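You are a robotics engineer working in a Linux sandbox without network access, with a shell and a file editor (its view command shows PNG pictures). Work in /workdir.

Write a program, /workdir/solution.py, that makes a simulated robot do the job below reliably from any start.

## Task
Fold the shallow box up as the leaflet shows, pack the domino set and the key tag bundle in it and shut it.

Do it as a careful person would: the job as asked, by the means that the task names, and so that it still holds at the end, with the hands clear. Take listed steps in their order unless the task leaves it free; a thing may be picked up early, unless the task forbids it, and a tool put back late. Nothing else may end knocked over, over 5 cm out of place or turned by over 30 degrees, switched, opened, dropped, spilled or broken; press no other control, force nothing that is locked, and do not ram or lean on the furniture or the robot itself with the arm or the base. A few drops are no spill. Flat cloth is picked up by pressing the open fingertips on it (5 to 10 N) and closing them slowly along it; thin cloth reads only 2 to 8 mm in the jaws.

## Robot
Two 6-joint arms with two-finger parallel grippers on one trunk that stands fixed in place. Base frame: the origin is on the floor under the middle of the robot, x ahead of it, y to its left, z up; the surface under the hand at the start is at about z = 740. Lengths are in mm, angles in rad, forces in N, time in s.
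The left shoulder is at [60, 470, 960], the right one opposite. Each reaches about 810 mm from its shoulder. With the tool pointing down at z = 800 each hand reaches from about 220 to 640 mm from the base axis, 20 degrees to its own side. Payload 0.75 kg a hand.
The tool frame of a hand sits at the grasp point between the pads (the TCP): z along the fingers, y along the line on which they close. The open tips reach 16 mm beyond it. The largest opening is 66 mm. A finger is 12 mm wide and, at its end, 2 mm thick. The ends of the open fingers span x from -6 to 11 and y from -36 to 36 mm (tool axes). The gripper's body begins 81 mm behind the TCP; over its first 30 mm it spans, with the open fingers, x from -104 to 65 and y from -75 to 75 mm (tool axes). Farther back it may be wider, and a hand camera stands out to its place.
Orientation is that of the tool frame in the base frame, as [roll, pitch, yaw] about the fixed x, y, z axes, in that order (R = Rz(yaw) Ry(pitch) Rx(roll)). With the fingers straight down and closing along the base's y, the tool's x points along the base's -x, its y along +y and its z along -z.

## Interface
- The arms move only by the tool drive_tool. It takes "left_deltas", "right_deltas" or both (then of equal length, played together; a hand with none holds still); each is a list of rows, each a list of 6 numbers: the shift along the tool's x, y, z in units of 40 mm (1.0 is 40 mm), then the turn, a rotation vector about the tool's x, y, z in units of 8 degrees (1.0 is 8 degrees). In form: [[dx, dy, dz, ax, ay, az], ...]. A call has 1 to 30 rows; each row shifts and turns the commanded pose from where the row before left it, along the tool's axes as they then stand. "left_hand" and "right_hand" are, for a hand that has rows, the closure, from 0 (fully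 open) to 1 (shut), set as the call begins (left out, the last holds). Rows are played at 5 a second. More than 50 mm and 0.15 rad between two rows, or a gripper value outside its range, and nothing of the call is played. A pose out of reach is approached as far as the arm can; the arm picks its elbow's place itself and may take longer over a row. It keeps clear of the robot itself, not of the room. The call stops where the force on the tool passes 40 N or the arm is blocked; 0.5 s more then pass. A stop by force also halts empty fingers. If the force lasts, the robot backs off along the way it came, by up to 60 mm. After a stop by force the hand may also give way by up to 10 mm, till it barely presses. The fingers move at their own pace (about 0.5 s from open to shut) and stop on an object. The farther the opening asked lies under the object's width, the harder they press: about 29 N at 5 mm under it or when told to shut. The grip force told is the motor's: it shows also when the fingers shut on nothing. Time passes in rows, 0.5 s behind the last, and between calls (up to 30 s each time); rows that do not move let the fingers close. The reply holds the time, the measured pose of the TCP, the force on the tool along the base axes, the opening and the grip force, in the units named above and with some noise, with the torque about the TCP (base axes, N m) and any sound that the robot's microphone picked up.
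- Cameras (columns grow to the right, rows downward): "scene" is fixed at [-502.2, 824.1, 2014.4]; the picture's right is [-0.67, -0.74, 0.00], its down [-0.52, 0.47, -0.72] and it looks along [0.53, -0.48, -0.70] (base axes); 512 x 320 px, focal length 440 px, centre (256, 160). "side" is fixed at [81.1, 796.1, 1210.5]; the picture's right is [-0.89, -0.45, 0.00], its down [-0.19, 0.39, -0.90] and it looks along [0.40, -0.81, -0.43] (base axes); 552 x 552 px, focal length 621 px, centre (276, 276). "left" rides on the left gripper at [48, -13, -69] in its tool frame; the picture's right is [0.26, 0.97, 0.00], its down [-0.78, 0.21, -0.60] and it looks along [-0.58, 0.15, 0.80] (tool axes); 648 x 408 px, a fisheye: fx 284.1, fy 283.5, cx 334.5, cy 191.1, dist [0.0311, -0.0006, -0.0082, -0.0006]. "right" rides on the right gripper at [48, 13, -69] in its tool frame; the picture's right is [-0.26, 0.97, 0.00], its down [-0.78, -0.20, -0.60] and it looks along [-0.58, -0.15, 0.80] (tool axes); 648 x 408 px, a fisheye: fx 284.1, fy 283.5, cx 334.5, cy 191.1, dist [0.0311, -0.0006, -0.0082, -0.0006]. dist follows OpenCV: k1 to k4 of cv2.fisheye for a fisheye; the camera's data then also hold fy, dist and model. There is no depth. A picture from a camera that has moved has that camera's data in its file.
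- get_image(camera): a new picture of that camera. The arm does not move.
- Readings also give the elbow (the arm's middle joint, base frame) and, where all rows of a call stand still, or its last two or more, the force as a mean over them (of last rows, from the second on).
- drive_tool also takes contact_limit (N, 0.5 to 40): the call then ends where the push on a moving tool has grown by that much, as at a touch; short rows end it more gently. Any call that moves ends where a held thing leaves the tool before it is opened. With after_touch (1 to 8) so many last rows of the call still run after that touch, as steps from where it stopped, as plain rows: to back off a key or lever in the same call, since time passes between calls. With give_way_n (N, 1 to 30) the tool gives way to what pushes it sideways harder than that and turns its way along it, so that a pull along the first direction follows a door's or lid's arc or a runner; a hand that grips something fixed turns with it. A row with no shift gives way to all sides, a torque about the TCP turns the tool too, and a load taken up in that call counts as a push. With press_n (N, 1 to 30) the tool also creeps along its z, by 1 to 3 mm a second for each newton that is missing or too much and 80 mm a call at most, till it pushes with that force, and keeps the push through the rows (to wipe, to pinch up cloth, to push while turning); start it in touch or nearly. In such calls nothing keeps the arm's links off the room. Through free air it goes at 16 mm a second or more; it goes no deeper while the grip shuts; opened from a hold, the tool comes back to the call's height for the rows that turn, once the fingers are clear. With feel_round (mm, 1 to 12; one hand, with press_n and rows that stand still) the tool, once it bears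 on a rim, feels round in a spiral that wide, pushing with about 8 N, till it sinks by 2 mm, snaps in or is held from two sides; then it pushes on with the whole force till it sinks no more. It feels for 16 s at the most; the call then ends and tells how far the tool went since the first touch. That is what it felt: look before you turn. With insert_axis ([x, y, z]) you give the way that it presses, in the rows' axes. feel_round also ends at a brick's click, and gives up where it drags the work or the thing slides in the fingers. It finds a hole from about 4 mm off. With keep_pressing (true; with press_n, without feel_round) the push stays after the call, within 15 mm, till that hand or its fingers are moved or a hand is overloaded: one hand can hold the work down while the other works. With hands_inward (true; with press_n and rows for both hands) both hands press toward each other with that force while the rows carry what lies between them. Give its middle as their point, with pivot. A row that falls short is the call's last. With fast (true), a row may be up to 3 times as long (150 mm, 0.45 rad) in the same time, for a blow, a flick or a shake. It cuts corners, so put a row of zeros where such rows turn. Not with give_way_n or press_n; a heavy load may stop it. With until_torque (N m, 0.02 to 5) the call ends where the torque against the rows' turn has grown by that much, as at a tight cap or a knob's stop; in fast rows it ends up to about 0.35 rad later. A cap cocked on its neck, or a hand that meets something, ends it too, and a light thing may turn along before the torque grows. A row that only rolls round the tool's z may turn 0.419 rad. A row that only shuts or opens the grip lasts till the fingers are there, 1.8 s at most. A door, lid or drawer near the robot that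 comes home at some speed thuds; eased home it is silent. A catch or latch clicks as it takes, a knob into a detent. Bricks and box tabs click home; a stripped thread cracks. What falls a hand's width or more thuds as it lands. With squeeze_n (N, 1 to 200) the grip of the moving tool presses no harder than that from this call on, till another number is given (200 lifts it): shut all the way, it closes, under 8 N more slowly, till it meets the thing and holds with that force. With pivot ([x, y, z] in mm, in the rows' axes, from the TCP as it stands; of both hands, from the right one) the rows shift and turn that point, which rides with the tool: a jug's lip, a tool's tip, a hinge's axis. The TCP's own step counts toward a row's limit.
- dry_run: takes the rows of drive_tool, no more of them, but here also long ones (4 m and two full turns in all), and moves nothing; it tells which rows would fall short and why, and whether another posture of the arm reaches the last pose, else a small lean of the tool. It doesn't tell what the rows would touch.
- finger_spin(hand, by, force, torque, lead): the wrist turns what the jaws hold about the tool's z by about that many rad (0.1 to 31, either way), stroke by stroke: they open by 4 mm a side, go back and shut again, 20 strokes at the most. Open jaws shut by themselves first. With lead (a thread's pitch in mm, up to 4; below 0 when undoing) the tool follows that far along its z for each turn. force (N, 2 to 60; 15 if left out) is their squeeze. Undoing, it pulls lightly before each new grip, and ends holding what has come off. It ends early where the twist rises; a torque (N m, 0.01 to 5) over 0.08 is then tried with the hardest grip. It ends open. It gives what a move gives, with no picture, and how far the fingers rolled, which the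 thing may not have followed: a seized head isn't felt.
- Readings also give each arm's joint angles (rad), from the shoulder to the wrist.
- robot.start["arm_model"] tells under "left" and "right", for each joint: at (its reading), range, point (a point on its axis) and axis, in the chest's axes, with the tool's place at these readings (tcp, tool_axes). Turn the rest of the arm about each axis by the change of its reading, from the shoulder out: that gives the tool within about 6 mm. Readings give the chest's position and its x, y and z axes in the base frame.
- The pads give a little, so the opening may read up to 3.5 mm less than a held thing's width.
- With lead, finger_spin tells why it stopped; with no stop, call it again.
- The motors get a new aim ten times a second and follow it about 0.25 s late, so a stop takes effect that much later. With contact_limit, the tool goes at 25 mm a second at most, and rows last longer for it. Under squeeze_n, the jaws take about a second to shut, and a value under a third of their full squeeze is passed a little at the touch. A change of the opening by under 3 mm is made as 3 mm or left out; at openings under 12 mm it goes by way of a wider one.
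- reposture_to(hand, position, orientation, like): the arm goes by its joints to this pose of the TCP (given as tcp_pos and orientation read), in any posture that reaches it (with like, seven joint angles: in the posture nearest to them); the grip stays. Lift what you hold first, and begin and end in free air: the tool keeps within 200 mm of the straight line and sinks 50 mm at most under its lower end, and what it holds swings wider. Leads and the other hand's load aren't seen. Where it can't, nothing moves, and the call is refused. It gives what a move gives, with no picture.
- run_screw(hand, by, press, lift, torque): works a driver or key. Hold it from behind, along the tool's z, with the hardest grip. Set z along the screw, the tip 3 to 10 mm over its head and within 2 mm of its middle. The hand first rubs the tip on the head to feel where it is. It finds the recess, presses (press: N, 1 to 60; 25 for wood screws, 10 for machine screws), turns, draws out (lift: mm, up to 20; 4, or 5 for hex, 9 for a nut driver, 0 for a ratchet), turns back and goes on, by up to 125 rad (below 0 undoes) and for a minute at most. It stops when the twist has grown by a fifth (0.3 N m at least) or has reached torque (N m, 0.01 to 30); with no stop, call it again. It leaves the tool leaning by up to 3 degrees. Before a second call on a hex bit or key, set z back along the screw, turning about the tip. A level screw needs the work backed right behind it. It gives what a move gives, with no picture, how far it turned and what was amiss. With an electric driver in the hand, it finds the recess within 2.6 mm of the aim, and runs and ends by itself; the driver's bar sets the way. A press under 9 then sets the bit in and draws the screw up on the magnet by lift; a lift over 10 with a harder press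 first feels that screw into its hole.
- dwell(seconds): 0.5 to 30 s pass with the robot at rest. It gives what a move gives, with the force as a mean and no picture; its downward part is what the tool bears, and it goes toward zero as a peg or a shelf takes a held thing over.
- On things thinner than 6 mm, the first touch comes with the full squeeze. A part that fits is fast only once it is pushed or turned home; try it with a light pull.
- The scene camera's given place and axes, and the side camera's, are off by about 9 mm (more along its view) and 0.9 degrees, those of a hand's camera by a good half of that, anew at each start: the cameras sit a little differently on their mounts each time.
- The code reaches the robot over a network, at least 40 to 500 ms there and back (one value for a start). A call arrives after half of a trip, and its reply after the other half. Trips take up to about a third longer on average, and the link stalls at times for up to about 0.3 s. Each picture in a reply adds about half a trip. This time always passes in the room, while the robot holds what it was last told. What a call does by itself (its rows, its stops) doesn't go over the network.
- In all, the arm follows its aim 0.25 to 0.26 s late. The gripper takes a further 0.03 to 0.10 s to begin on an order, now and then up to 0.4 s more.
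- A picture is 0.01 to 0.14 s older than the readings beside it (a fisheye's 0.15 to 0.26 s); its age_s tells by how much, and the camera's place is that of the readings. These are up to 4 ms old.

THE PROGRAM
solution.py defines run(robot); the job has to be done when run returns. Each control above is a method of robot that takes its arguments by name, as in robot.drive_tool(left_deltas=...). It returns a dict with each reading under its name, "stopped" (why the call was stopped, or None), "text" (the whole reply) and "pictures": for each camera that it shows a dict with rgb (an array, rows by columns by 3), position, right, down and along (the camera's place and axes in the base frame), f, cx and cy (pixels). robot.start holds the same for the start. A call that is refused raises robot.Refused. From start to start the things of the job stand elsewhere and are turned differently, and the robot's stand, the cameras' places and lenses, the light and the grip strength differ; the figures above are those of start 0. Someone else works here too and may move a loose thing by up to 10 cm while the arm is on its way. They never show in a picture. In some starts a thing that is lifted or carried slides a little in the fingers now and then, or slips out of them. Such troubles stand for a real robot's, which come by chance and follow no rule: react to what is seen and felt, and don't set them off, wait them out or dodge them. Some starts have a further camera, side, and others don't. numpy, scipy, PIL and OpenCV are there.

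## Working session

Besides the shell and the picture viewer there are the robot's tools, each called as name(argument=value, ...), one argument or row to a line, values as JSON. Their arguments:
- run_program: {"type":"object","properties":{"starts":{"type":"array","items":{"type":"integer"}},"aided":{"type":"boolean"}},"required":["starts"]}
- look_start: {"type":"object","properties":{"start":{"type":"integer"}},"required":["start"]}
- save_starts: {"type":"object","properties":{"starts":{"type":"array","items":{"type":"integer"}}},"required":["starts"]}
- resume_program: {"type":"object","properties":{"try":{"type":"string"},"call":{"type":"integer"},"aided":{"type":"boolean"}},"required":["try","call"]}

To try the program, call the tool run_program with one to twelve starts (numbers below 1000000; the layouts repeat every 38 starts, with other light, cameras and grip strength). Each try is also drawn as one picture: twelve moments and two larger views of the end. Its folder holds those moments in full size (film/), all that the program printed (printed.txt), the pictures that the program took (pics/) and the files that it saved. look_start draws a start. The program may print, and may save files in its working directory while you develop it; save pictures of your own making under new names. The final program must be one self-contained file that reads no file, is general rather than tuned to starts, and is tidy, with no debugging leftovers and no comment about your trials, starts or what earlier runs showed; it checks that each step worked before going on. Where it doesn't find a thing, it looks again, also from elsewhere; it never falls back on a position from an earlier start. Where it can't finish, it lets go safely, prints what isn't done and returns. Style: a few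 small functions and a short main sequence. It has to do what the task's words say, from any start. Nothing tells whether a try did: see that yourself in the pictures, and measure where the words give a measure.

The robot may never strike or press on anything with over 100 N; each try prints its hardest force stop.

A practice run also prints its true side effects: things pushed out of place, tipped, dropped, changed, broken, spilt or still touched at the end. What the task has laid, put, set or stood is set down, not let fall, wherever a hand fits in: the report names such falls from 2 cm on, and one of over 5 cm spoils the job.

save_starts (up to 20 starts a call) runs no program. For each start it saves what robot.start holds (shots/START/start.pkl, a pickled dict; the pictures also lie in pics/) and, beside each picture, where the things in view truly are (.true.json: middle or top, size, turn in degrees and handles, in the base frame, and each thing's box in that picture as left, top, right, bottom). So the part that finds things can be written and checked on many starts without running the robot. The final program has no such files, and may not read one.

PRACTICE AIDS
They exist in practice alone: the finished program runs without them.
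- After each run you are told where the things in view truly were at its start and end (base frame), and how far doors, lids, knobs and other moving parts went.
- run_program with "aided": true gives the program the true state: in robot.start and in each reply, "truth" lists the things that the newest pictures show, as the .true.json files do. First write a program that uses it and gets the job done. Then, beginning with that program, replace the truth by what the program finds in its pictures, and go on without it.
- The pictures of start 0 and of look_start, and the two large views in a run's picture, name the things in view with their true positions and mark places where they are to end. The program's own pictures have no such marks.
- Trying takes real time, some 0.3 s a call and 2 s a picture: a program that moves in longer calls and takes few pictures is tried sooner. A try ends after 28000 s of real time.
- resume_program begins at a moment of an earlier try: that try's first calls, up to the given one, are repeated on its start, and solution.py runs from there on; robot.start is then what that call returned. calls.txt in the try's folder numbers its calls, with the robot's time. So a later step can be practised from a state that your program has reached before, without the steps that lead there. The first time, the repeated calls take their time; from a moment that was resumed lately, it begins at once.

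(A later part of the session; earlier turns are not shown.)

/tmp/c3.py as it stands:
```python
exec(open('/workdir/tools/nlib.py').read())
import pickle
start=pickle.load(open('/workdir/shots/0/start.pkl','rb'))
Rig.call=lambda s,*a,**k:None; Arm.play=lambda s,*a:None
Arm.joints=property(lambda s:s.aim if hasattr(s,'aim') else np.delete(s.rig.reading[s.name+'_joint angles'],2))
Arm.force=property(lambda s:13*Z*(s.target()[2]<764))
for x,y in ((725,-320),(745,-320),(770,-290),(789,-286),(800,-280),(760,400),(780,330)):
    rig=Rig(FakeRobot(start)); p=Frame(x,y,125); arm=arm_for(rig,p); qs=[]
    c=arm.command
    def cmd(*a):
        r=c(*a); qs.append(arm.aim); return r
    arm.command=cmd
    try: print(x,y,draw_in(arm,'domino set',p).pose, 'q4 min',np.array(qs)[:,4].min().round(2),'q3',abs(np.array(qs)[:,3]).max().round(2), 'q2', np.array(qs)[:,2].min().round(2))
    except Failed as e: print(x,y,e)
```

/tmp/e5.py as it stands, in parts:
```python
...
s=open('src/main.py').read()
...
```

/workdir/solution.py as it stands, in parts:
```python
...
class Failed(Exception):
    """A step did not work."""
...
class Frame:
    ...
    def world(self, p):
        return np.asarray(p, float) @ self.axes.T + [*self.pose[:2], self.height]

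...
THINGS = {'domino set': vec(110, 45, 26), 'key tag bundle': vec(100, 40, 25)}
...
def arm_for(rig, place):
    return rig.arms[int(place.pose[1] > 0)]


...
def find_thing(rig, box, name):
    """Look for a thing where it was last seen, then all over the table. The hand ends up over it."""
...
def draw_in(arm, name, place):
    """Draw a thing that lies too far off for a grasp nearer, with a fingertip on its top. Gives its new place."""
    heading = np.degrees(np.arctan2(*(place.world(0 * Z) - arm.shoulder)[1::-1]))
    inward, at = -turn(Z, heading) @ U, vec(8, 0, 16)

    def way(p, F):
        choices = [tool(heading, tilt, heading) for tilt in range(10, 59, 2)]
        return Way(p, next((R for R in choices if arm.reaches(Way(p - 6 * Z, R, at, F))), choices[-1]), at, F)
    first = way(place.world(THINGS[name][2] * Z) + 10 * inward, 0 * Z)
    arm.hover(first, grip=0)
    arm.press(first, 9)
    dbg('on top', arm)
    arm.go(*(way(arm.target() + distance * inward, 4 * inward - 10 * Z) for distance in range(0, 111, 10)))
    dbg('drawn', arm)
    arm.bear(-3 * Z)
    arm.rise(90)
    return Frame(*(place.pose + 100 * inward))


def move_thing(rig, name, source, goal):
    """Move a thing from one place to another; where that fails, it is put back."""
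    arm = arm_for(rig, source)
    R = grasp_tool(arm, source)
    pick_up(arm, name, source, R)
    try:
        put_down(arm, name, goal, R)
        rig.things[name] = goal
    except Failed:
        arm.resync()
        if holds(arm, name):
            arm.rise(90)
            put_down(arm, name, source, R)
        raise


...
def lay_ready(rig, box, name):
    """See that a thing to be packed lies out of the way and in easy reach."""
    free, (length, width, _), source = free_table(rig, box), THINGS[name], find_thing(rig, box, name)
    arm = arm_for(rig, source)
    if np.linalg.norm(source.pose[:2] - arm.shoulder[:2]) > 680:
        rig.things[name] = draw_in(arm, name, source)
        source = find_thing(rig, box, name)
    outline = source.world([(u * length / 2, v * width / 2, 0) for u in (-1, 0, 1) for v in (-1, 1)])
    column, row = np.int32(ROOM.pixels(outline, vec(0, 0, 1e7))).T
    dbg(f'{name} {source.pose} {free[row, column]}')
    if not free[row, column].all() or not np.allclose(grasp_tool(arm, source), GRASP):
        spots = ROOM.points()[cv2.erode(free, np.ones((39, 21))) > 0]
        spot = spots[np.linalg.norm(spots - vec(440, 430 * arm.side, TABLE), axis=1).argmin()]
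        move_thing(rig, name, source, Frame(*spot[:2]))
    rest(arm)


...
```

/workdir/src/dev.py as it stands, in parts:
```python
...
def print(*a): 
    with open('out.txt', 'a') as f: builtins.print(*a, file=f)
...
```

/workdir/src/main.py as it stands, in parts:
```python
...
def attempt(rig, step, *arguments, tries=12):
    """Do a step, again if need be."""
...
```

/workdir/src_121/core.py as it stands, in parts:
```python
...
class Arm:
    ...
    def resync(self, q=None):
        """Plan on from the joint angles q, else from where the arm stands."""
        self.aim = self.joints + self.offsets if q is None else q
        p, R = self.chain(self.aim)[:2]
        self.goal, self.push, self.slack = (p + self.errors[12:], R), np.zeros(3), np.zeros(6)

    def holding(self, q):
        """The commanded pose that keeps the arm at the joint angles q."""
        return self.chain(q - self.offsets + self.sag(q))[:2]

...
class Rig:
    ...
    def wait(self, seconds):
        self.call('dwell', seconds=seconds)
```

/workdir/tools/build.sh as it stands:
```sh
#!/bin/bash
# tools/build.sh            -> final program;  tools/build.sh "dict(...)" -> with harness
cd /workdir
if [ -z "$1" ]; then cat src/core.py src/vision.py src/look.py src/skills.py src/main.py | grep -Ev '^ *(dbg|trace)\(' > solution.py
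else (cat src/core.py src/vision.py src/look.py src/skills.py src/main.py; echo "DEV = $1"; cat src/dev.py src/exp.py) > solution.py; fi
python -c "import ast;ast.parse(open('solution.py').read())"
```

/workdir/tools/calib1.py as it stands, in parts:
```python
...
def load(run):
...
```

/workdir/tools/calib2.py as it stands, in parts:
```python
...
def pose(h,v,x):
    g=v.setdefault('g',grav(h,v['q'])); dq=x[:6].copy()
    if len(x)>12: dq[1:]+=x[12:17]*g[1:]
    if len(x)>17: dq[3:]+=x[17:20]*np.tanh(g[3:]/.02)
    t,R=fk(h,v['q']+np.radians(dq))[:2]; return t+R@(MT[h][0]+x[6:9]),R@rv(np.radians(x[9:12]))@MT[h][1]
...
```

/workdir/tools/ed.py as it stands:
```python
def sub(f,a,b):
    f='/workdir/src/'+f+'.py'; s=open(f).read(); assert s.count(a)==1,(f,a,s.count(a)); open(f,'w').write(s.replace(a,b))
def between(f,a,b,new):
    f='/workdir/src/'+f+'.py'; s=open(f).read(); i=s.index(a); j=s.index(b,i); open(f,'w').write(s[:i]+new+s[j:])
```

run_program(
  starts=[6096,6094,6102],
  aided=true,
)

```text
start 6096: the program ran to its end; ended at 162 s after 155 calls; force stops 0; side effects: none; picture: runs/122_start6096/film.png
truly, at the start (base frame, mm): shallow box middle [497.0, -24.0, 741.0], turned 9.0 degrees; domino set middle [695.0, -352.0, 753.0], turned 124.0 degrees; shallow box inside top [497.0, -23.0, 743.0], turned 9.0 degrees; key tag bundle middle [613.0, 325.0, 752.0], turned -62.0 degrees
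truly, at the end (base frame, mm): shallow box middle [497.0, -24.0, 741.0], turned 9.0 degrees; domino set middle [450.0, -433.0, 753.0], turned 180.0 degrees; shallow box inside top [497.0, -23.0, 743.0], turned 9.0 degrees; key tag bundle middle [442.0, 432.0, 752.0], turned 0.0 degrees; shallow box lid flap middle [448.0, 277.0, 741.0], turned to 0.0 degrees (shut 90.0, open 0.0); shallow box left lid wing middle [373.0, 170.0, 741.0], turned to 0.0 degrees (shut 90.0, open 0.0); shallow box lid middle [464.0, 181.0, 741.0], turned to 0.0 degrees (shut 90.0, open 0.0); shallow box left front ear middle [414.0, -147.0, 741.0], turned to -0.0 degrees (shut 90.0, open 0.0); shallow box inner wall middle [524.0, -185.0, 741.0], turned to 0.0 degrees (shut 90.0, open 0.0); shallow box right lid wing middle [553.0, 199.0, 741.0], turned to 0.0 degrees (shut 90.0, open 0.0); shallow box wall top middle [519.0, -158.0, 741.0], turned to -0.0 degrees (shut 90.0, open 0.0); shallow box front wall middle [514.0, -130.0, 741.0], turned to -0.0 degrees (shut 90.0, open 0.0); shallow box left back ear middle [380.0, 64.0, 741.0], turned to 0.0 degrees (shut 90.0, open 0.0); shallow box back wall middle [480.0, 81.0, 741.0], turned to -0.0 degrees (shut 90.0, open 0.0)
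truly, parts that move: shallow box left front ear turns from 90 (shut) to 0 (open) degrees: -0 at the start, -0 to -0 on the way, -0 at the end; shallow box inner wall turns from 90 (shut) to 0 (open) degrees: 0 at the start, 0 to 0 on the way, 0 at the end; shallow box wall top turns from 90 (shut) to 0 (open) degrees: -0 at the start, -0 to -0 on the way, -0 at the end; shallow box front wall turns from 90 (shut) to 0 (open) degrees: -0 at the start, -0 to -0 on the way, -0 at the end; shallow box lid flap turns from 90 (shut) to 0 (open) degrees: 0 at the start, 0 to 0 on the way, 0 at the end; shallow box left lid wing turns from 90 (shut) to 0 (open) degrees: 0 at the start, 0 to 0 on the way, 0 at the end; shallow box lid turns from 90 (shut) to 0 (open) degrees: 0 at the start, 0 to 0 on the way, 0 at the end; shallow box right lid wing turns from 90 (shut) to 0 (open) degrees: 0 at the start, 0 to 0 on the way, 0 at the end
133 grasp l[172,324,13] e[1,0,1] F[1,-1,8] w40  
151 down l[19,459,12] e[0,2,2] F[0,1,7] w40  
real 272

start 6094: the program ran to its end; ended at 1290 s after 1129 calls; force stops 0; side effects: none; picture: runs/122_start6094/film.png
truly, at the start (base frame, mm): shallow box middle [438.0, -26.0, 741.0], turned -21.0 degrees; domino set middle [394.0, -369.0, 753.0], turned -66.0 degrees; shallow box inside top [439.0, -24.0, 743.0], turned -21.0 degrees; key tag bundle middle [452.0, 333.0, 752.0], turned -66.0 degrees; shallow box left front ear middle [305.0, -89.0, 741.0], turned to -0.0 degrees (shut 90.0, open 0.0); shallow box wall top middle [389.0, -152.0, 741.0], turned to -0.0 degrees (shut 90.0, open 0.0); shallow box inner wall middle [379.0, -178.0, 741.0], turned to 0.0 degrees (shut 90.0, open 0.0); shallow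 box front wall middle [399.0, -125.0, 741.0], turned to -0.0 degrees (shut 90.0, open 0.0); shallow box left back ear middle [383.0, 110.0, 741.0], turned to 0.0 degrees (shut 90.0, open 0.0); shallow box left side middle [344.0, 11.0, 741.0], turned to -0.0 degrees (shut 90.0, open 0.0); shallow box right front ear middle [494.0, -163.0, 741.0], turned to -0.0 degrees (shut 90.0, open 0.0); shallow box left lid wing middle [431.0, 204.0, 741.0], turned to 0.0 degrees (shut 90.0, open 0.0); shallow box back wall middle [477.0, 74.0, 741.0], turned to -0.0 degrees (shut 90.0, open 0.0); shallow box right side middle [533.0, -63.0, 741.0], turned to -0.0 degrees (shut 90.0, open 0.0); shallow box lid middle [515.0, 168.0, 741.0], turned to 0.0 degrees (shut 90.0, open 0.0); shallow box right back ear middle [572.0, 36.0, 741.0], turned to 0.0 degrees (shut 90.0, open 0.0)
truly, at the end (base frame, mm): shallow box middle [421.0, -89.0, 741.0], turned -2.0 degrees; domino set middle [442.0, -430.0, 753.0], turned 0.0 degrees; shallow box inside top [421.0, -88.0, 743.0], turned -2.0 degrees; key tag bundle middle [439.0, 432.0, 752.0], turned 1.0 degrees; shallow box wall top middle [418.0, -168.0, 792.0], turned to 88.6 degrees (shut 90.0, open 0.0); shallow box inner wall middle [418.0, -164.0, 767.0], turned to 90.5 degrees (shut 90.0, open 0.0); shallow box front wall middle [418.0, -171.0, 767.0], turned to 89.4 degrees (shut 90.0, open 0.0); shallow box left front ear middle [371.0, -166.0, 766.0], turned to 89.6 degrees (shut 90.0, open 0.0); shallow box left lid wing middle [360.0, 124.0, 766.0], turned to 98.7 degrees (shut 90.0, open 0.0); shallow box right side middle [497.0, -92.0, 767.0], turned to 90.0 degrees (shut 90.0, open 0.0); shallow box left side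 middle [344.0, -87.0, 767.0], turned to 90.0 degrees (shut 90.0, open 0.0); shallow box lid flap middle [432.0, 203.0, 768.0], turned to 64.1 degrees (shut 90.0, open 0.0); shallow box lid middle [428.0, 119.0, 747.0], turned to -1.8 degrees (shut 90.0, open 0.0); shallow box right back ear middle [473.0, -19.0, 766.0], turned to 102.3 degrees (shut 90.0, open 0.0); shallow box left back ear middle [374.0, -16.0, 766.0], turned to 102.4 degrees (shut 90.0, open 0.0); shallow box right lid wing middle [498.0, 119.0, 766.0], turned to 97.1 degrees (shut 90.0, open 0.0)
truly, parts that move: shallow box left front ear turns from 90 (shut) to 0 (open) degrees: -0 at the start, -78.8 to 146.7 on the way, 89.6 at the end; shallow box wall top turns from 90 (shut) to 0 (open) degrees: -0 at the start, -0.3 to 97.6 on the way, 88.6 at the end; shallow box inner wall turns from 90 (shut) to 0 (open) degrees: 0 at the start, -0.4 to 109.6 on the way, 90.5 at the end; shallow box front wall turns from 90 (shut) to 0 (open) degrees: -0 at the start, -0.1 to 90.6 on the way, 89.4 at the end; shallow box left back ear turns from 90 (shut) to 0 (open) degrees: 0 at the start, -78.8 to 172 on the way, 102.4 at the end; shallow box left side turns from 90 (shut) to 0 (open) degrees: -0 at the start, -0 to 160.9 on the way, 90 at the end; shallow box right front ear turns from 90 (shut) to 0 (open) degrees: -0 at the start, -78.9 to 146.6 on the way, 89.6 at the end; shallow box left lid wing turns from 90 (shut) to 0 (open) degrees: 0 at the start, 0 to 165.6 on the way, 98.7 at the end
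1120 twisted! l[2,281,23] e[2,3,1] F[-1,2,1] w2 d[-2.9 -2.3 0.3] LF110 lid-1
1129 at [419.1 -92.8 -2.5] back=3 lid=-1 flap=65 w+=98 w-=98 | d[-2.1 -0.4 0.3] LF64
real 3305

start 6102: the program ran to its end; ended at 1201 s after 1010 calls; force stops 0; side effects: none; picture: runs/122_start6102/film.png
truly, at the start (base frame, mm): shallow box middle [478.0, -72.0, 741.0], turned -2.0 degrees; domino set middle [548.0, -389.0, 753.0], turned 117.0 degrees; shallow box inside top [478.0, -71.0, 743.0], turned -2.0 degrees; key tag bundle middle [688.0, 360.0, 752.0], turned 140.0 degrees; shallow box left front ear middle [372.0, -176.0, 741.0], turned to -0.0 degrees (shut 90.0, open 0.0); shallow box left side middle [376.0, -68.0, 741.0], turned to -0.0 degrees (shut 90.0, open 0.0); shallow box front wall middle [473.0, -179.0, 741.0], turned to -0.0 degrees (shut 90.0, open 0.0); shallow box wall top middle [472.0, -207.0, 741.0], turned to -0.0 degrees (shut 90.0, open 0.0); shallow box inner wall middle [471.0, -235.0, 741.0], turned to 0.0 degrees (shut 90.0, open 0.0); shallow box left back ear middle [381.0, 38.0, 741.0], turned to 0.0 degrees (shut 90.0, open 0.0); shallow box right front ear middle [575.0, -184.0, 741.0], turned to -0.0 degrees (shut 90.0, open 0.0); shallow box back wall middle [482.0, 34.0, 741.0], turned to -0.0 degrees (shut 90.0, open 0.0); shallow box right side middle [579.0, -77.0, 741.0], turned to -0.0 degrees (shut 90.0, open 0.0)
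truly, at the end (base frame, mm): shallow box middle [453.0, -139.0, 741.0], turned -2.0 degrees; domino set middle [441.0, -443.0, 753.0], turned -180.0 degrees; shallow box inside top [453.0, -138.0, 743.0], turned -2.0 degrees; key tag bundle middle [443.0, 428.0, 752.0], turned 180.0 degrees; shallow box wall top middle [450.0, -218.0, 792.0], turned to 88.1 degrees (shut 90.0, open 0.0); shallow box inner wall middle [450.0, -214.0, 767.0], turned to 91.0 degrees (shut 90.0, open 0.0); shallow box front wall middle [450.0, -221.0, 767.0], turned to 89.4 degrees (shut 90.0, open 0.0); shallow box right side middle [529.0, -143.0, 767.0], turned to 91.4 degrees (shut 90.0, open 0.0); shallow box left side middle [377.0, -136.0, 767.0], turned to 90.0 degrees (shut 90.0, open 0.0); shallow box left lid wing middle [391.0, 74.0, 765.0], turned to 93.9 degrees (shut 90.0, open 0.0); shallow box lid flap middle [465.0, 153.0, 766.0], turned to 64.2 degrees (shut 90.0, open 0.0); shallow box lid middle [462.0, 69.0, 746.0], turned to -1.5 degrees (shut 90.0, open 0.0); shallow box left back ear middle [407.0, -65.0, 766.0], turned to 102.4 degrees (shut 90.0, open 0.0); shallow box right back ear middle [505.0, -69.0, 766.0], turned to 102.3 degrees (shut 90.0, open 0.0); shallow box right lid wing middle [532.0, 68.0, 765.0], turned to 96.7 degrees (shut 90.0, open 0.0); shallow box back wall middle [458.0, -33.0, 743.0], turned to 2.9 degrees (shut 90.0, open 0.0)
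truly, parts that move: shallow box left front ear turns from 90 (shut) to 0 (open) degrees: -0 at the start, -77.3 to 149.9 on the way, 89.6 at the end; shallow box left side turns from 90 (shut) to 0 (open) degrees: -0 at the start, -0.3 to 160.4 on the way, 90 at the end; shallow box front wall turns from 90 (shut) to 0 (open) degrees: -0 at the start, -0.1 to 90.6 on the way, 89.4 at the end; shallow box wall top turns from 90 (shut) to 0 (open) degrees: -0 at the start, -0 to 98.1 on the way, 88.1 at the end; shallow box inner wall turns from 90 (shut) to 0 (open) degrees: 0 at the start, 0 to 109.3 on the way, 91 at the end; shallow box left back ear turns from 90 (shut) to 0 (open) degrees: 0 at the start, -77.2 to 172 on the way, 102.4 at the end; shallow box right front ear turns from 90 (shut) to 0 (open) degrees: -0 at the start, -78.9 to 147.9 on the way, 89.6 at the end; shallow box back wall turns from 90 (shut) to 0 (open) degrees: -0 at the start, -0.3 to 67.4 on the way, 2.9 at the end
1001 twisted! l[2,277,24] e[2,-1,2] F[-1,0,2] w2 d[-2.6 1.2 0.5] LF110 lid-1
1010 at [451.9 -139.8 -2.2] back=4 lid=-2 flap=64 w+=98 w-=98 | d[1.3 -0.9 0.1] LF64 WT88
real 2997
```

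```bash
cd /workdir; cut -c1-150 runs/122_start6096/out.txt; for s in 6094 6102; do echo; echo == $s; grep -E "RETRY|STOP|SHORT|REFUSED|^cal|edge" runs/122_start$s/out.txt | cut -c1-120; awk '/== 17/{f=1} f' runs/122_start$s/out.txt | cut -c1-60 | awk '{$1=""; printf "%s |", $0}'; done
```

```text
cal 14 of 18 miss 0.23 0.34 [494.1 -27.6 9.6] [1.1 0.5 -0.3 -4.4 1.4 -1.3] [-0.3 -0.4 0.2 2.1 1 1.3]
cal 20 of 18 miss 0.3 0.48 [494.2 -26.9 9.2] [1.1 0.3 -0 -4.4 1.3 -1.1] [-0.6 -0.7 0.3 2 1.1 0.6]
edge 352.0 flip 1.0
== 0 lay_ready domino set 68
77 domino set [686.7 -352 -56.3] [1 1 1 1 1 1]  
87 grasp r[137,-353,13] e[-1,-1,1] F[-6,0,2] w46  
105 down r[-119,-396,14] e[1,-1,4] F[-6,2,17] w46  
== 1 lay_ready key tag bundle 109
123 key tag bundle [610.8 320.2 -62] [0 1 0 1 1 1]  
133 grasp l[172,324,13] e[1,0,1] F[1,-1,8] w40  
151 down l[19,459,12] e[0,2,2] F[0,1,7] w40  
real 272

== 6094
cal 13 of 17 miss 0.23 0.34 [438.4 -29.5 -21.7] [-0 0.1 -0.3 -1 1.2 1.8] [-1 -0.6 0.1 3.9 -0.2 2.1]
cal 19 of 17 miss 0.25 0.4 [438.1 -29.3 -21.8] [0.1 0.2 -0.4 -1.1 1.2 2] [-1 -0.4 -0.1 4 -0.1 2.1]
edge 208.0 flip 1.0
320 RETRY the flap slipped off the finger r[-63,-59,135] e[-2,-1,-5] F[1,1,-1] w66 l[-97,486,250] e[0,0,0] F[0,0,0] w0  
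645 RETRY the flap slipped off the finger r[-113,-382,250] e[0,0,0] F[0,0,0] w0 l[-53,234,137] e[1,-1,-3] F[1,-1,0] w66 
752 RETRY the flap slipped off the finger r[-136,-382,250] e[0,0,0] F[-1,0,0] w0 l[-61,234,137] e[1,0,-3] F[2,-1,-1] w66
914 STOP in row 3 (right hand): the held thing left the tool; the comma
 17 fold_wings_and_flap 967 | w29 f0.0 lag 3 r0 BW67 LF11 RLW30 lid10 | w34 f2.0 lag -4 r0 RLW42 | w48 f1.8 lag 1 r2 RLW49 | w62 f1.7 lag 4 r1 RLW58 | w76 f1.7 lag 2 r1 RLW76 | w90 f1.9 lag -3 r-1 RLW95 lid8 | w104 f1.9 lag -1 r1 RLW108 | w119 f1.9 lag 2 r-0 RLW118 | w133 f1.9 lag 8 r-3 RLW121 | w133 f1.9 lag 0 r-2 RLW136 | w147 f1.9 lag -6 r4 RLW157 | w147 f1.9 lag -8 r4 RLW160 | w147 f1.9 lag -7 r4 | w147 f1.9 lag -0 r2 RLW149 | w161 f1.9 lag 6 r-8 RLW147 | w161 f1.9 lag 4 r-4 RLW155 | w161 f1.9 lag 3 r-5 RLW157 | w161 f1.9 lag 1 r-3 RLW160 | held RLW162 | w145 f1.3 lag -8 r5 RLW158 | w145 f1.3 lag -4 r7 RLW153 | w145 f1.3 lag -0 r1 RLW148 | w128 f0.9 lag 0 r2 RLW131 | w114 f0.4 lag 2 r2 RLW112 | off RLW97 | done! l[3,125,179] e[2,1,9] F[0,-1,0] w2 d[-3.9 -2.3 0. | w25 f0.0 lag -1 r2 | w30 f1.2 lag -0 r2 LLW24 | w42 f1.3 lag 4 r3 LLW31 | w54 f1.7 lag 6 r3 LLW39 | w54 f2.2 lag 4 r4 LLW41 | w54 f2.7 lag 3 r5 LLW43 | w67 f3.1 lag -1 r5 LLW62 | w79 f3.0 lag -9 r5 LLW86 | w92 f2.3 lag -2 r3 LLW93 | w104 f2.1 lag 0 r1 LLW103 | w116 f2.1 lag 1 r-2 LLW116 | w129 f2.2 lag -1 r-4 LLW131 | w141 f2.1 lag -1 r-6 LLW143 | w154 f2.0 lag 1 r-7 LLW148 | w166 f2.0 lag -0 r-4 LLW162 | held LLW165 | w145 f1.4 lag -2 r-1 LLW146 | w128 f0.9 lag -6 r3 LLW133 | w114 f0.4 lag -8 r4 LLW121 | off LLW99 | done! l[2,122,182] e[0,-2,12] F[0,0,0] w2 d[-3.9 -0.3 0 | clamp r[1,-77,27] e[1,1,1] F[0,0,5] w9 WT89 | flap l[1,202,188] e[1,3,1] F[-2,2,0] w2 LF2 lid4 | twisted! l[2,281,23] e[2,3,1] F[-1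,2,1] w2 d[-2.9 -2.3 | at [419.1 -92.8 -2.5] back=3 lid=-1 flap=65 w+=98 w-=98 | 3305 |
== 6102
cal 11 of 16 miss 0.22 0.33 [475 -72.2 -2.3] [-0 0.1 -0.2 0.9 0.6 2.6] [-0.5 -0 -0.2 1.1 1.5 -3.6]
cal 17 of 16 miss 0.23 0.44 [475.6 -71.9 -2.3] [0 0 -0.1 0.9 0.5 2.6] [-0.6 0.1 -0.3 1.2 1.5 -3.7]
edge 356.0 flip 1.0
224 RETRY the flap slipped off the finger r[-49,-51,136] e[2,0,-4] F[2,2,-1] w66 l[-158,533,250] e[0,-1,0] F[0,0,0] w0  
 17 fold_wings_and_flap 872 | w29 f0.0 lag 0 r-1 BW67 LF13 lid10 | w34 f2.0 lag -3 r-0 RLW36 | w48 f1.8 lag 1 r0 RLW43 | w62 f1.7 lag 5 r1 RLW51 | w62 f1.7 lag 2 r1 RLW54 | w76 f1.7 lag 3 r3 RLW67 | w90 f1.9 lag 1 r2 RLW86 | w104 f1.9 lag -1 r1 RLW104 lid8 | w119 f1.9 lag -2 r-1 RLW120 | w133 f1.9 lag 3 r-3 LF11 RLW125 | w147 f1.9 lag 1 r-5 RLW141 | w161 f1.9 lag -2 r-1 RLW158 | held RLW162 | w145 f1.3 lag -8 r2 RLW157 | w145 f1.3 lag -5 r6 RLW151 | w145 f1.3 lag -1 r1 RLW146 | w128 f0.9 lag -0 r2 RLW126 | w114 f0.4 lag 1 r1 RLW110 | off RLW97 | done! l[2,124,178] e[-1,1,7] F[-1,0,0] w2 d[-0.6 -0.8 0. | w24 f0.0 lag -0 r3 | w29 f1.2 lag -0 r2 LLW37 | w42 f1.3 lag 1 r2 LLW46 | w54 f1.4 lag 3 r3 LLW52 | w67 f1.8 lag 4 r2 LLW61 | w79 f2.1 lag 2 r3 LLW76 | w91 f2.3 lag 1 r2 LLW92 | w104 f2.4 lag 1 r-2 LLW105 | w116 f2.4 lag 0 r-4 LLW120 | w129 f2.4 lag -0 r-7 LLW133 | w141 f2.4 lag -2 r-9 BW65 LLW144 | w154 f2.3 lag 1 r-12 LLW147 | w166 f2.3 lag 2 r-11 LLW154 | held LLW157 | w145 f1.4 lag 1 r-6 LLW140 | w128 f0.9 lag 1 r0 LLW126 | w114 f0.4 lag 1 r1 LLW111 | off LLW94 | done! l[4,125,179] e[2,1,8] F[1,-1,0] w2 d[-4.6 0.2 -0.5 | clamp r[1,-77,26] e[1,1,0] F[1,0,5] w9 IW92 | flap l[1,201,189] e[1,2,1] F[-2,3,0] w2 LF3 lid4 | twisted! l[2,277,24] e[2,-1,2] F[-1,0,2] w2 d[-2.6 1.2 | at [451.9 -139.8 -2.2] back=4 lid=-2 flap=64 w+=98 w-=9 | 2997 |
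```

```bash
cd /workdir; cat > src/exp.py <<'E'

def experiment(rig, box):
    rig.wait(0.5)
    for arm in rig.arms:
        arm.resync(); arm.sent = arm.holding(arm.aim)
    attempt(rig, lay_ready, box, 'domino set', tries=4)
E
ls runs/122_start6096/state*; tools/build.sh "dict(resume=('122_start6096', 68), exp=True)"
```

```text
runs/122_start6096/state109.pkl
runs/122_start6096/state155.pkl
runs/122_start6096/state68.pkl
```

resume_program(
  try="121_start6096",
  call=113,
  aided=true,
)

```text
start 6096: the program ran to its end; ended at 280 s after 143 calls; force stops 0; side effects: none; picture: runs/123_start6096/film.png
truly, at the start (base frame, mm): shallow box middle [497.0, -24.0, 741.0], turned 9.0 degrees; domino set middle [695.0, -352.0, 753.0], turned 124.0 degrees; shallow box inside top [497.0, -23.0, 743.0], turned 9.0 degrees; key tag bundle middle [613.0, 325.0, 752.0], turned -62.0 degrees
truly, at the end (base frame, mm): shallow box middle [497.0, -24.0, 741.0], turned 9.0 degrees; domino set middle [446.0, -434.0, 753.0], turned 180.0 degrees; shallow box inside top [497.0, -23.0, 743.0], turned 9.0 degrees; key tag bundle middle [613.0, 325.0, 752.0], turned -62.0 degrees; shallow box lid flap middle [448.0, 277.0, 741.0], turned to 0.0 degrees (shut 90.0, open 0.0); shallow box left lid wing middle [373.0, 170.0, 741.0], turned to 0.0 degrees (shut 90.0, open 0.0); shallow box lid middle [464.0, 181.0, 741.0], turned to 0.0 degrees (shut 90.0, open 0.0); shallow box left front ear middle [414.0, -147.0, 741.0], turned to -0.0 degrees (shut 90.0, open 0.0); shallow box inner wall middle [524.0, -185.0, 741.0], turned to 0.0 degrees (shut 90.0, open 0.0); shallow box right lid wing middle [553.0, 199.0, 741.0], turned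 to 0.0 degrees (shut 90.0, open 0.0); shallow box wall top middle [519.0, -158.0, 741.0], turned to -0.0 degrees (shut 90.0, open 0.0); shallow box front wall middle [514.0, -130.0, 741.0], turned to -0.0 degrees (shut 90.0, open 0.0); shallow box left back ear middle [380.0, 64.0, 741.0], turned to 0.0 degrees (shut 90.0, open 0.0); shallow box back wall middle [480.0, 81.0, 741.0], turned to -0.0 degrees (shut 90.0, open 0.0)
truly, parts that move: shallow box left front ear turns from 90 (shut) to 0 (open) degrees: -0 at the start, -0 to -0 on the way, -0 at the end; shallow box inner wall turns from 90 (shut) to 0 (open) degrees: 0 at the start, 0 to 0 on the way, 0 at the end; shallow box wall top turns from 90 (shut) to 0 (open) degrees: -0 at the start, -0 to -0 on the way, -0 at the end; shallow box front wall turns from 90 (shut) to 0 (open) degrees: -0 at the start, -0 to -0 on the way, -0 at the end; shallow box lid flap turns from 90 (shut) to 0 (open) degrees: 0 at the start, 0 to 0 on the way, 0 at the end; shallow box left lid wing turns from 90 (shut) to 0 (open) degrees: 0 at the start, 0 to 0 on the way, 0 at the end; shallow box lid turns from 90 (shut) to 0 (open) degrees: 0 at the start, 0 to 0 on the way, 0 at the end; shallow box right lid wing turns from 90 (shut) to 0 (open) degrees: 0 at the start, 0 to 0 on the way, 0 at the end
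189 grasp r[81,-320,15] e[0,-1,3] F[-4,-1,2] w44  
207 down r[-119,-397,15] e[1,-2,5] F[-4,0,16] w44  
real 257
```

```bash
cd /workdir; cut -c1-170 runs/123_start6096/out.txt; python - <<'E'
import pickle
d=pickle.load(open('runs/123_start6096/log.pkl','rb'))
for e in d['log']:
    if e['f']=='get_image':
        print(e['n'], e['cam'], e.get('tag'), [(t['centre'],t['yaw']) for t in e['r'].get('truth') or [] if t['name']=='domino set'])
E
```

```text
85 on top r[225,-302,23] e[-4,0,-10] F[-4,0,5] w0  
87 drawn r[107,-311,10] e[-12,0,-23] F[6,1,0] w0  
104 domino set [777.3 -287.1 -57.3] [1 1 1 1 1 1]  
lay_ready: the right hand cannot reach [777 -287 772]
107 RETRY the right hand cannot reach [777 -287 772] r[239,-301,100] e[1,1,10] F[-6,0,0] w63 l[-112,451,250] e[0,0,-1] F[0,0,0] w0  
124 on top r[225,-302,23] e[-4,-2,-10] F[0,-1,5] w0  
126 drawn r[109,-309,10] e[-10,0,-23] F[5,1,-1] w0  
138 domino set [730.2 -302 -57.7] [1 1 1 1 1 1]  
lay_ready: the fingers do not pass the domino set
147 RETRY the fingers do not pass the domino set r[192,-309,19] e[3,0,7] F[-2,0,1] w63 l[-112,451,250] e[1,0,0] F[-1,0,1] w0  
169 on top r[182,-309,23] e[0,-1,0] F[-1,0,8] w0  
171 drawn r[71,-318,22] e[-2,0,-1] F[6,1,7] w0  
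179 domino set [625.1 -328.6 -57.4] [0 1 1 1 1 1]  
189 grasp r[81,-320,15] e[0,-1,3] F[-4,-1,2] w44  
207 down r[-119,-397,15] e[1,-2,5] F[-4,0,16] w44  
real 257
73 right None [([789.0, -286.0, 753.0], 125.0)]
77 right None [([789.0, -286.0, 753.0], 125.0)]
85 side on top [([789.0, -286.0, 753.0], 125.0)]
87 side drawn [([787.0, -286.0, 753.0], 123.0)]
94 right None [([787.0, -286.0, 753.0], 123.0)]
98 right None [([787.0, -286.0, 753.0], 123.0)]
103 right None [([787.0, -286.0, 753.0], 123.0)]
104 side domino set [777.3 -287.1 -57.3] [1 1 1 1 1 1] [([787.0, -286.0, 753.0], 123.0)]
107 side RETRY the right hand cannot reach [777 -287 772] [([787.0, -286.0, 753.0], 123.0)]
116 right None [([787.0, -286.0, 753.0], 123.0)]
124 side on top [([787.0, -286.0, 753.0], 123.0)]
126 side drawn [([737.0, -300.0, 753.0], 123.0)]
133 right None [([737.0, -300.0, 753.0], 123.0)]
137 right None [([737.0, -300.0, 753.0], 123.0)]
138 side domino set [730.2 -302 -57.7] [1 1 1 1 1 1] [([737.0, -300.0, 753.0], 123.0)]
147 side RETRY the fingers do not pass the domino set [([737.0, -300.0, 753.0], 123.0)]
156 right None [([737.0, -300.0, 753.0], 123.0)]
169 side on top [([739.0, -300.0, 753.0], 123.0)]
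171 side drawn [([630.0, -327.0, 753.0], 123.0)]
178 right None [([629.0, -327.0, 753.0], 123.0)]
179 side domino set [625.1 -328.6 -57.4] [0 1 1 1 1 1] [([629.0, -327.0, 753.0], 123.0)]
189 side grasp [([630.0, -327.0, 753.0], 122.0)]
207 side down [([446.0, -434.0, 753.0], 180.0)]
```

```bash
cd /workdir && python - <<'E'
exec(open('tools/ed.py').read())
sub('main', "place.world(THINGS[name][2] * Z) + 10 * inward, 0 * Z)", "place.world(THINGS[name][2] * Z), 0 * Z)")
sub('main', """    if np.linalg.norm(source.pose[:2] - arm.shoulder[:2]) > 680:
        rig.things[name] = draw_in(arm, name, source)
        source = find_thing(rig, box, name)
""", "")
sub('main', "THINGS[name], find_thing(rig, box, name)", "THINGS[name], bring_in_reach(rig, box, name)")
sub('main', "def move_thing(rig, name, source, goal):", '''def bring_in_reach(rig, box, name):
    """Find a thing, and draw it nearer until it can be grasped."""
    for _ in range(4):
        source = find_thing(rig, box, name)
        arm = arm_for(rig, source)
        if np.linalg.norm(source.pose[:2] - arm.shoulder[:2]) < 675:
            return source
        rig.things[name] = draw_in(arm, name, source)
    raise Failed(f'the {name} lies out of reach')


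def move_thing(rig, name, source, goal):''')
E
python /tmp/c3.py; tools/build.sh; awk 'length>122' solution.py; grep -n "dbg\|trace(\|DEV\|open(" solution.py
python - <<'E'
import ast, builtins, symtable
src=open('/workdir/solution.py').read(); t=ast.parse(src)
used={n.id for n in ast.walk(t) if isinstance(n,ast.Name) and isinstance(n.ctx,ast.Load)}|{n.attr for n in ast.walk(t) if isinstance(n,ast.Attribute)}
print('unused defs',[n.name for n in ast.walk(t) if isinstance(n,(ast.FunctionDef,ast.ClassDef)) and n.name not in used])
for f in ast.walk(t):
    if isinstance(f,ast.FunctionDef):
        st={n.id for n in ast.walk(f) if isinstance(n,ast.Name) and isinstance(n.ctx,ast.Store)}|{a.arg for a in f.args.args}
        ld={n.id for n in ast.walk(f) if isinstance(n,ast.Name) and isinstance(n.ctx,ast.Load)}
        if st-ld-{'_','self'}: print('unused local',f.name,st-ld)
ns={}; exec(src,ns)
def walk(s):
    for y in s.get_symbols():
        if y.is_global() and y.is_referenced() and y.get_name() not in ns and not hasattr(builtins,y.get_name()): print('undefined',s.get_name(),y.get_name())
    for c in s.get_children(): walk(c)
walk(symtable.symtable(src,'s','exec'))
E
grep -n "class WingPush" -A72 solution.py; grep -n "def lay_ready" -A14 solution.py; rm -rf src_124; cp -r src src_124; cp solution.py dev/solution_124.py
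```

```text
725 -320 [ 627.45 -342.    125.  ] q4 min 0.74 q3 0.0 q2 0.71
745 -320 [ 647.31 -341.39  125.  ] q4 min 0.62 q3 0.0 q2 0.72
770 -290 [ 673.07 -314.57  125.  ] q4 min 0.21 q3 0.0 q2 0.73
789 -286 [ 692.04 -310.47  125.  ] q4 min 0.08 q3 0.0 q2 0.73
800 -280 the right hand cannot reach [ 800. -280.  776.]
760 400 [660.5  409.95 125.  ] q4 min 0.56 q3 0.0 q2 0.72
780 330 [681.84 349.09 125.  ] q4 min 0.16 q3 0.0 q2 0.72
unused defs ['run']
undefined top name
undefined top panel
undefined top s
1063:class WingPush:
1064-    """Shut fingers on a wing of the lid that the other hand holds up.
1065-
1066-    Both arms give by centimetres, so they lean against each other, and each move makes up for the last one's miss."""
1067-
1068-    def __init__(self, arm, box, s):
1069-        self.arm, self.s, self.hinge, self.held = arm, s, CREASES['wing', s], box.held
1070-        self.lid, self.force = lid_frame(box, *LEANING), 1.2
1071-        self.shift = self.lid.local(arm.other.where()) - box.held
1072-
1073-    def move(self, angle, depth, lean, F):
1074-        """Gives what the finger misses its place on the wing by."""
1075-        arm, holder, hinge, lid = self.arm, self.arm.other, self.hinge, self.lid
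1076-        p = hinge.point(hinge.length, angle, 1.5) - depth * hinge.along(max(angle, 103 + lean)) + (1 - self.s) * U
1077-        holder.go(lid.way(self.held, F=-F))
1078-        arm.go(lid.way(p + self.shift, hinge.turn(lean) @ tool(), F=F), step=9 + self.s, hold=1)
1079-        check(holder.width > 1, 'the lid has slipped out of the hand')
1080-        miss = p - lid.local(arm.where()) + lid.local(holder.where()) - self.held
1081-        return miss
1082-
1083-    def by_place(self, angle, load):
1084-        """On the far wing the finger cannot lean much and would slide to the crease, so its place is corrected."""
1085-        lean, depth = np.interp(angle, (60, 115), (0, 20)), np.interp(angle, (40, 135, 160), (14, 11, 9))
1086-        along = self.hinge.along
1087-        F = min(0.6 + angle / 70, 1.9) * along(angle + 90) - max(0, 2.6 - angle / 35) * along(angle)
1088-        miss = self.move(angle, depth, lean, load * F)
1089-        self.shift += 0.7 * miss
1090-        return np.linalg.norm(miss[::2])
1091-
1092-    def by_force(self, angle, load):
1093-        """The near wing would shed a finger that shifts, so only the force is corrected."""
1094-        lean, depth = np.interp(angle, (60, 115, 135), (0, 20, 36)), np.interp(angle, (70, 135, 160), (21, 12, 6))
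1095-        ahead = self.hinge.along(max(angle + 90, 165))
1096-        lag = self.move(angle, depth, lean, (self.force if load == 1 else 2 * load) * ahead) @ ahead
1097-        self.force = np.clip(self.force + load * lag / 12, 1.2, 4.5)
1098-        return lag
1099-
1100-    def to(self, angle, load=1, tolerance=5):
1101-        """Bring the wing to an angle. Tells by how much the finger still misses."""
1102-        for _ in range(4):
1103-            miss = (self.by_place if self.s > 0 else self.by_force)(angle, load)
1104-            if miss < tolerance:
1105-                break
1106-        return miss
1107-
1108-
1109-def push_wing(arm, box, s):
1110-    """Push a wing of the held lid over and hold it there to set."""
1111-    push, start, end = WingPush(arm, box, s), box.angles['wing', s], 161 if s > 0 else 166
1112-    hinge, lid = push.hinge, push.lid
1113-    outside = hinge.point(hinge.length + 12, 0)
1114-    arm.jump(lid.way(outside + 90 * Z, tool(), corner_towards(tool(), -hinge.outward)))
1115-    arm.go(lid.way(outside + push.shift), grip=0)
1116-    push.to(start, 0)
1117-    for angle in np.linspace(start + 5, end, 11 - s)[:-1]:
1118-        push.to(angle)
1119-    check(push.to(end, tolerance=2.75) < (9 if s > 0 else 6), 'the wing does not fold over')
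1120-    arm.rig.wait(10)
1121-    for angle, load in ((145, 0.7), (128, 0.45), (114, 0.2)):
1122-        push.to(angle, load)
1123-    arm.go(lid.way(hinge.point(hinge.length + 12, 95, 3) + push.shift + (1 - s) * U), step=6)
1124-    arm.go(lid.way(outside + 90 * Z, tool()))
1125-
1126-
1127-def twist_flap(arm, box):
1128-    """Shift the grip from the lid to its flap, and open the lid wide while the flap stays up."""
1129-    arm.go(holding_lid(box, 58, 12), holding_lid(box, 50, 10))
1130-    arm.go(grip=12, hold=2)
1131-    arm.go(holding_flap(box, 50, 0), hold=1)
1132-    pinch(arm, 'flap')
1133-    arm.go(*(holding_flap(box, *angles) for angles in np.linspace((50, 0), (1, 110), 24)), hold=1)
1134-    arm.rig.wait(10)
1135-    arm.go(*(holding_flap(box, 1, angle) for angle in range(100, 65, -8)))
1355:def lay_ready(rig, box, name):
1356-    """See that a thing to be packed lies out of the way and in easy reach."""
1357-    free, (length, width, _), source = free_table(rig, box), THINGS[name], bring_in_reach(rig, box, name)
1358-    arm = arm_for(rig, source)
1359-    outline = source.world([(u * length / 2, v * width / 2, 0) for u in (-1, 0, 1) for v in (-1, 1)])
1360-    column, row = np.int32(ROOM.pixels(outline, vec(0, 0, 1e7))).T
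1361-    if not free[row, column].all() or not np.allclose(grasp_tool(arm, source), GRASP):
1362-        spots = ROOM.points()[cv2.erode(free, np.ones((39, 21))) > 0]
1363-        spot = spots[np.linalg.norm(spots - vec(440, 430 * arm.side, TABLE), axis=1).argmin()]
1364-        move_thing(rig, name, source, Frame(*spot[:2]))
1365-    rest(arm)
1366-
1367-
1368-def loosen(rig, box, name):
1369-    """Break a flap's crease so that the flap stands off the table.
```

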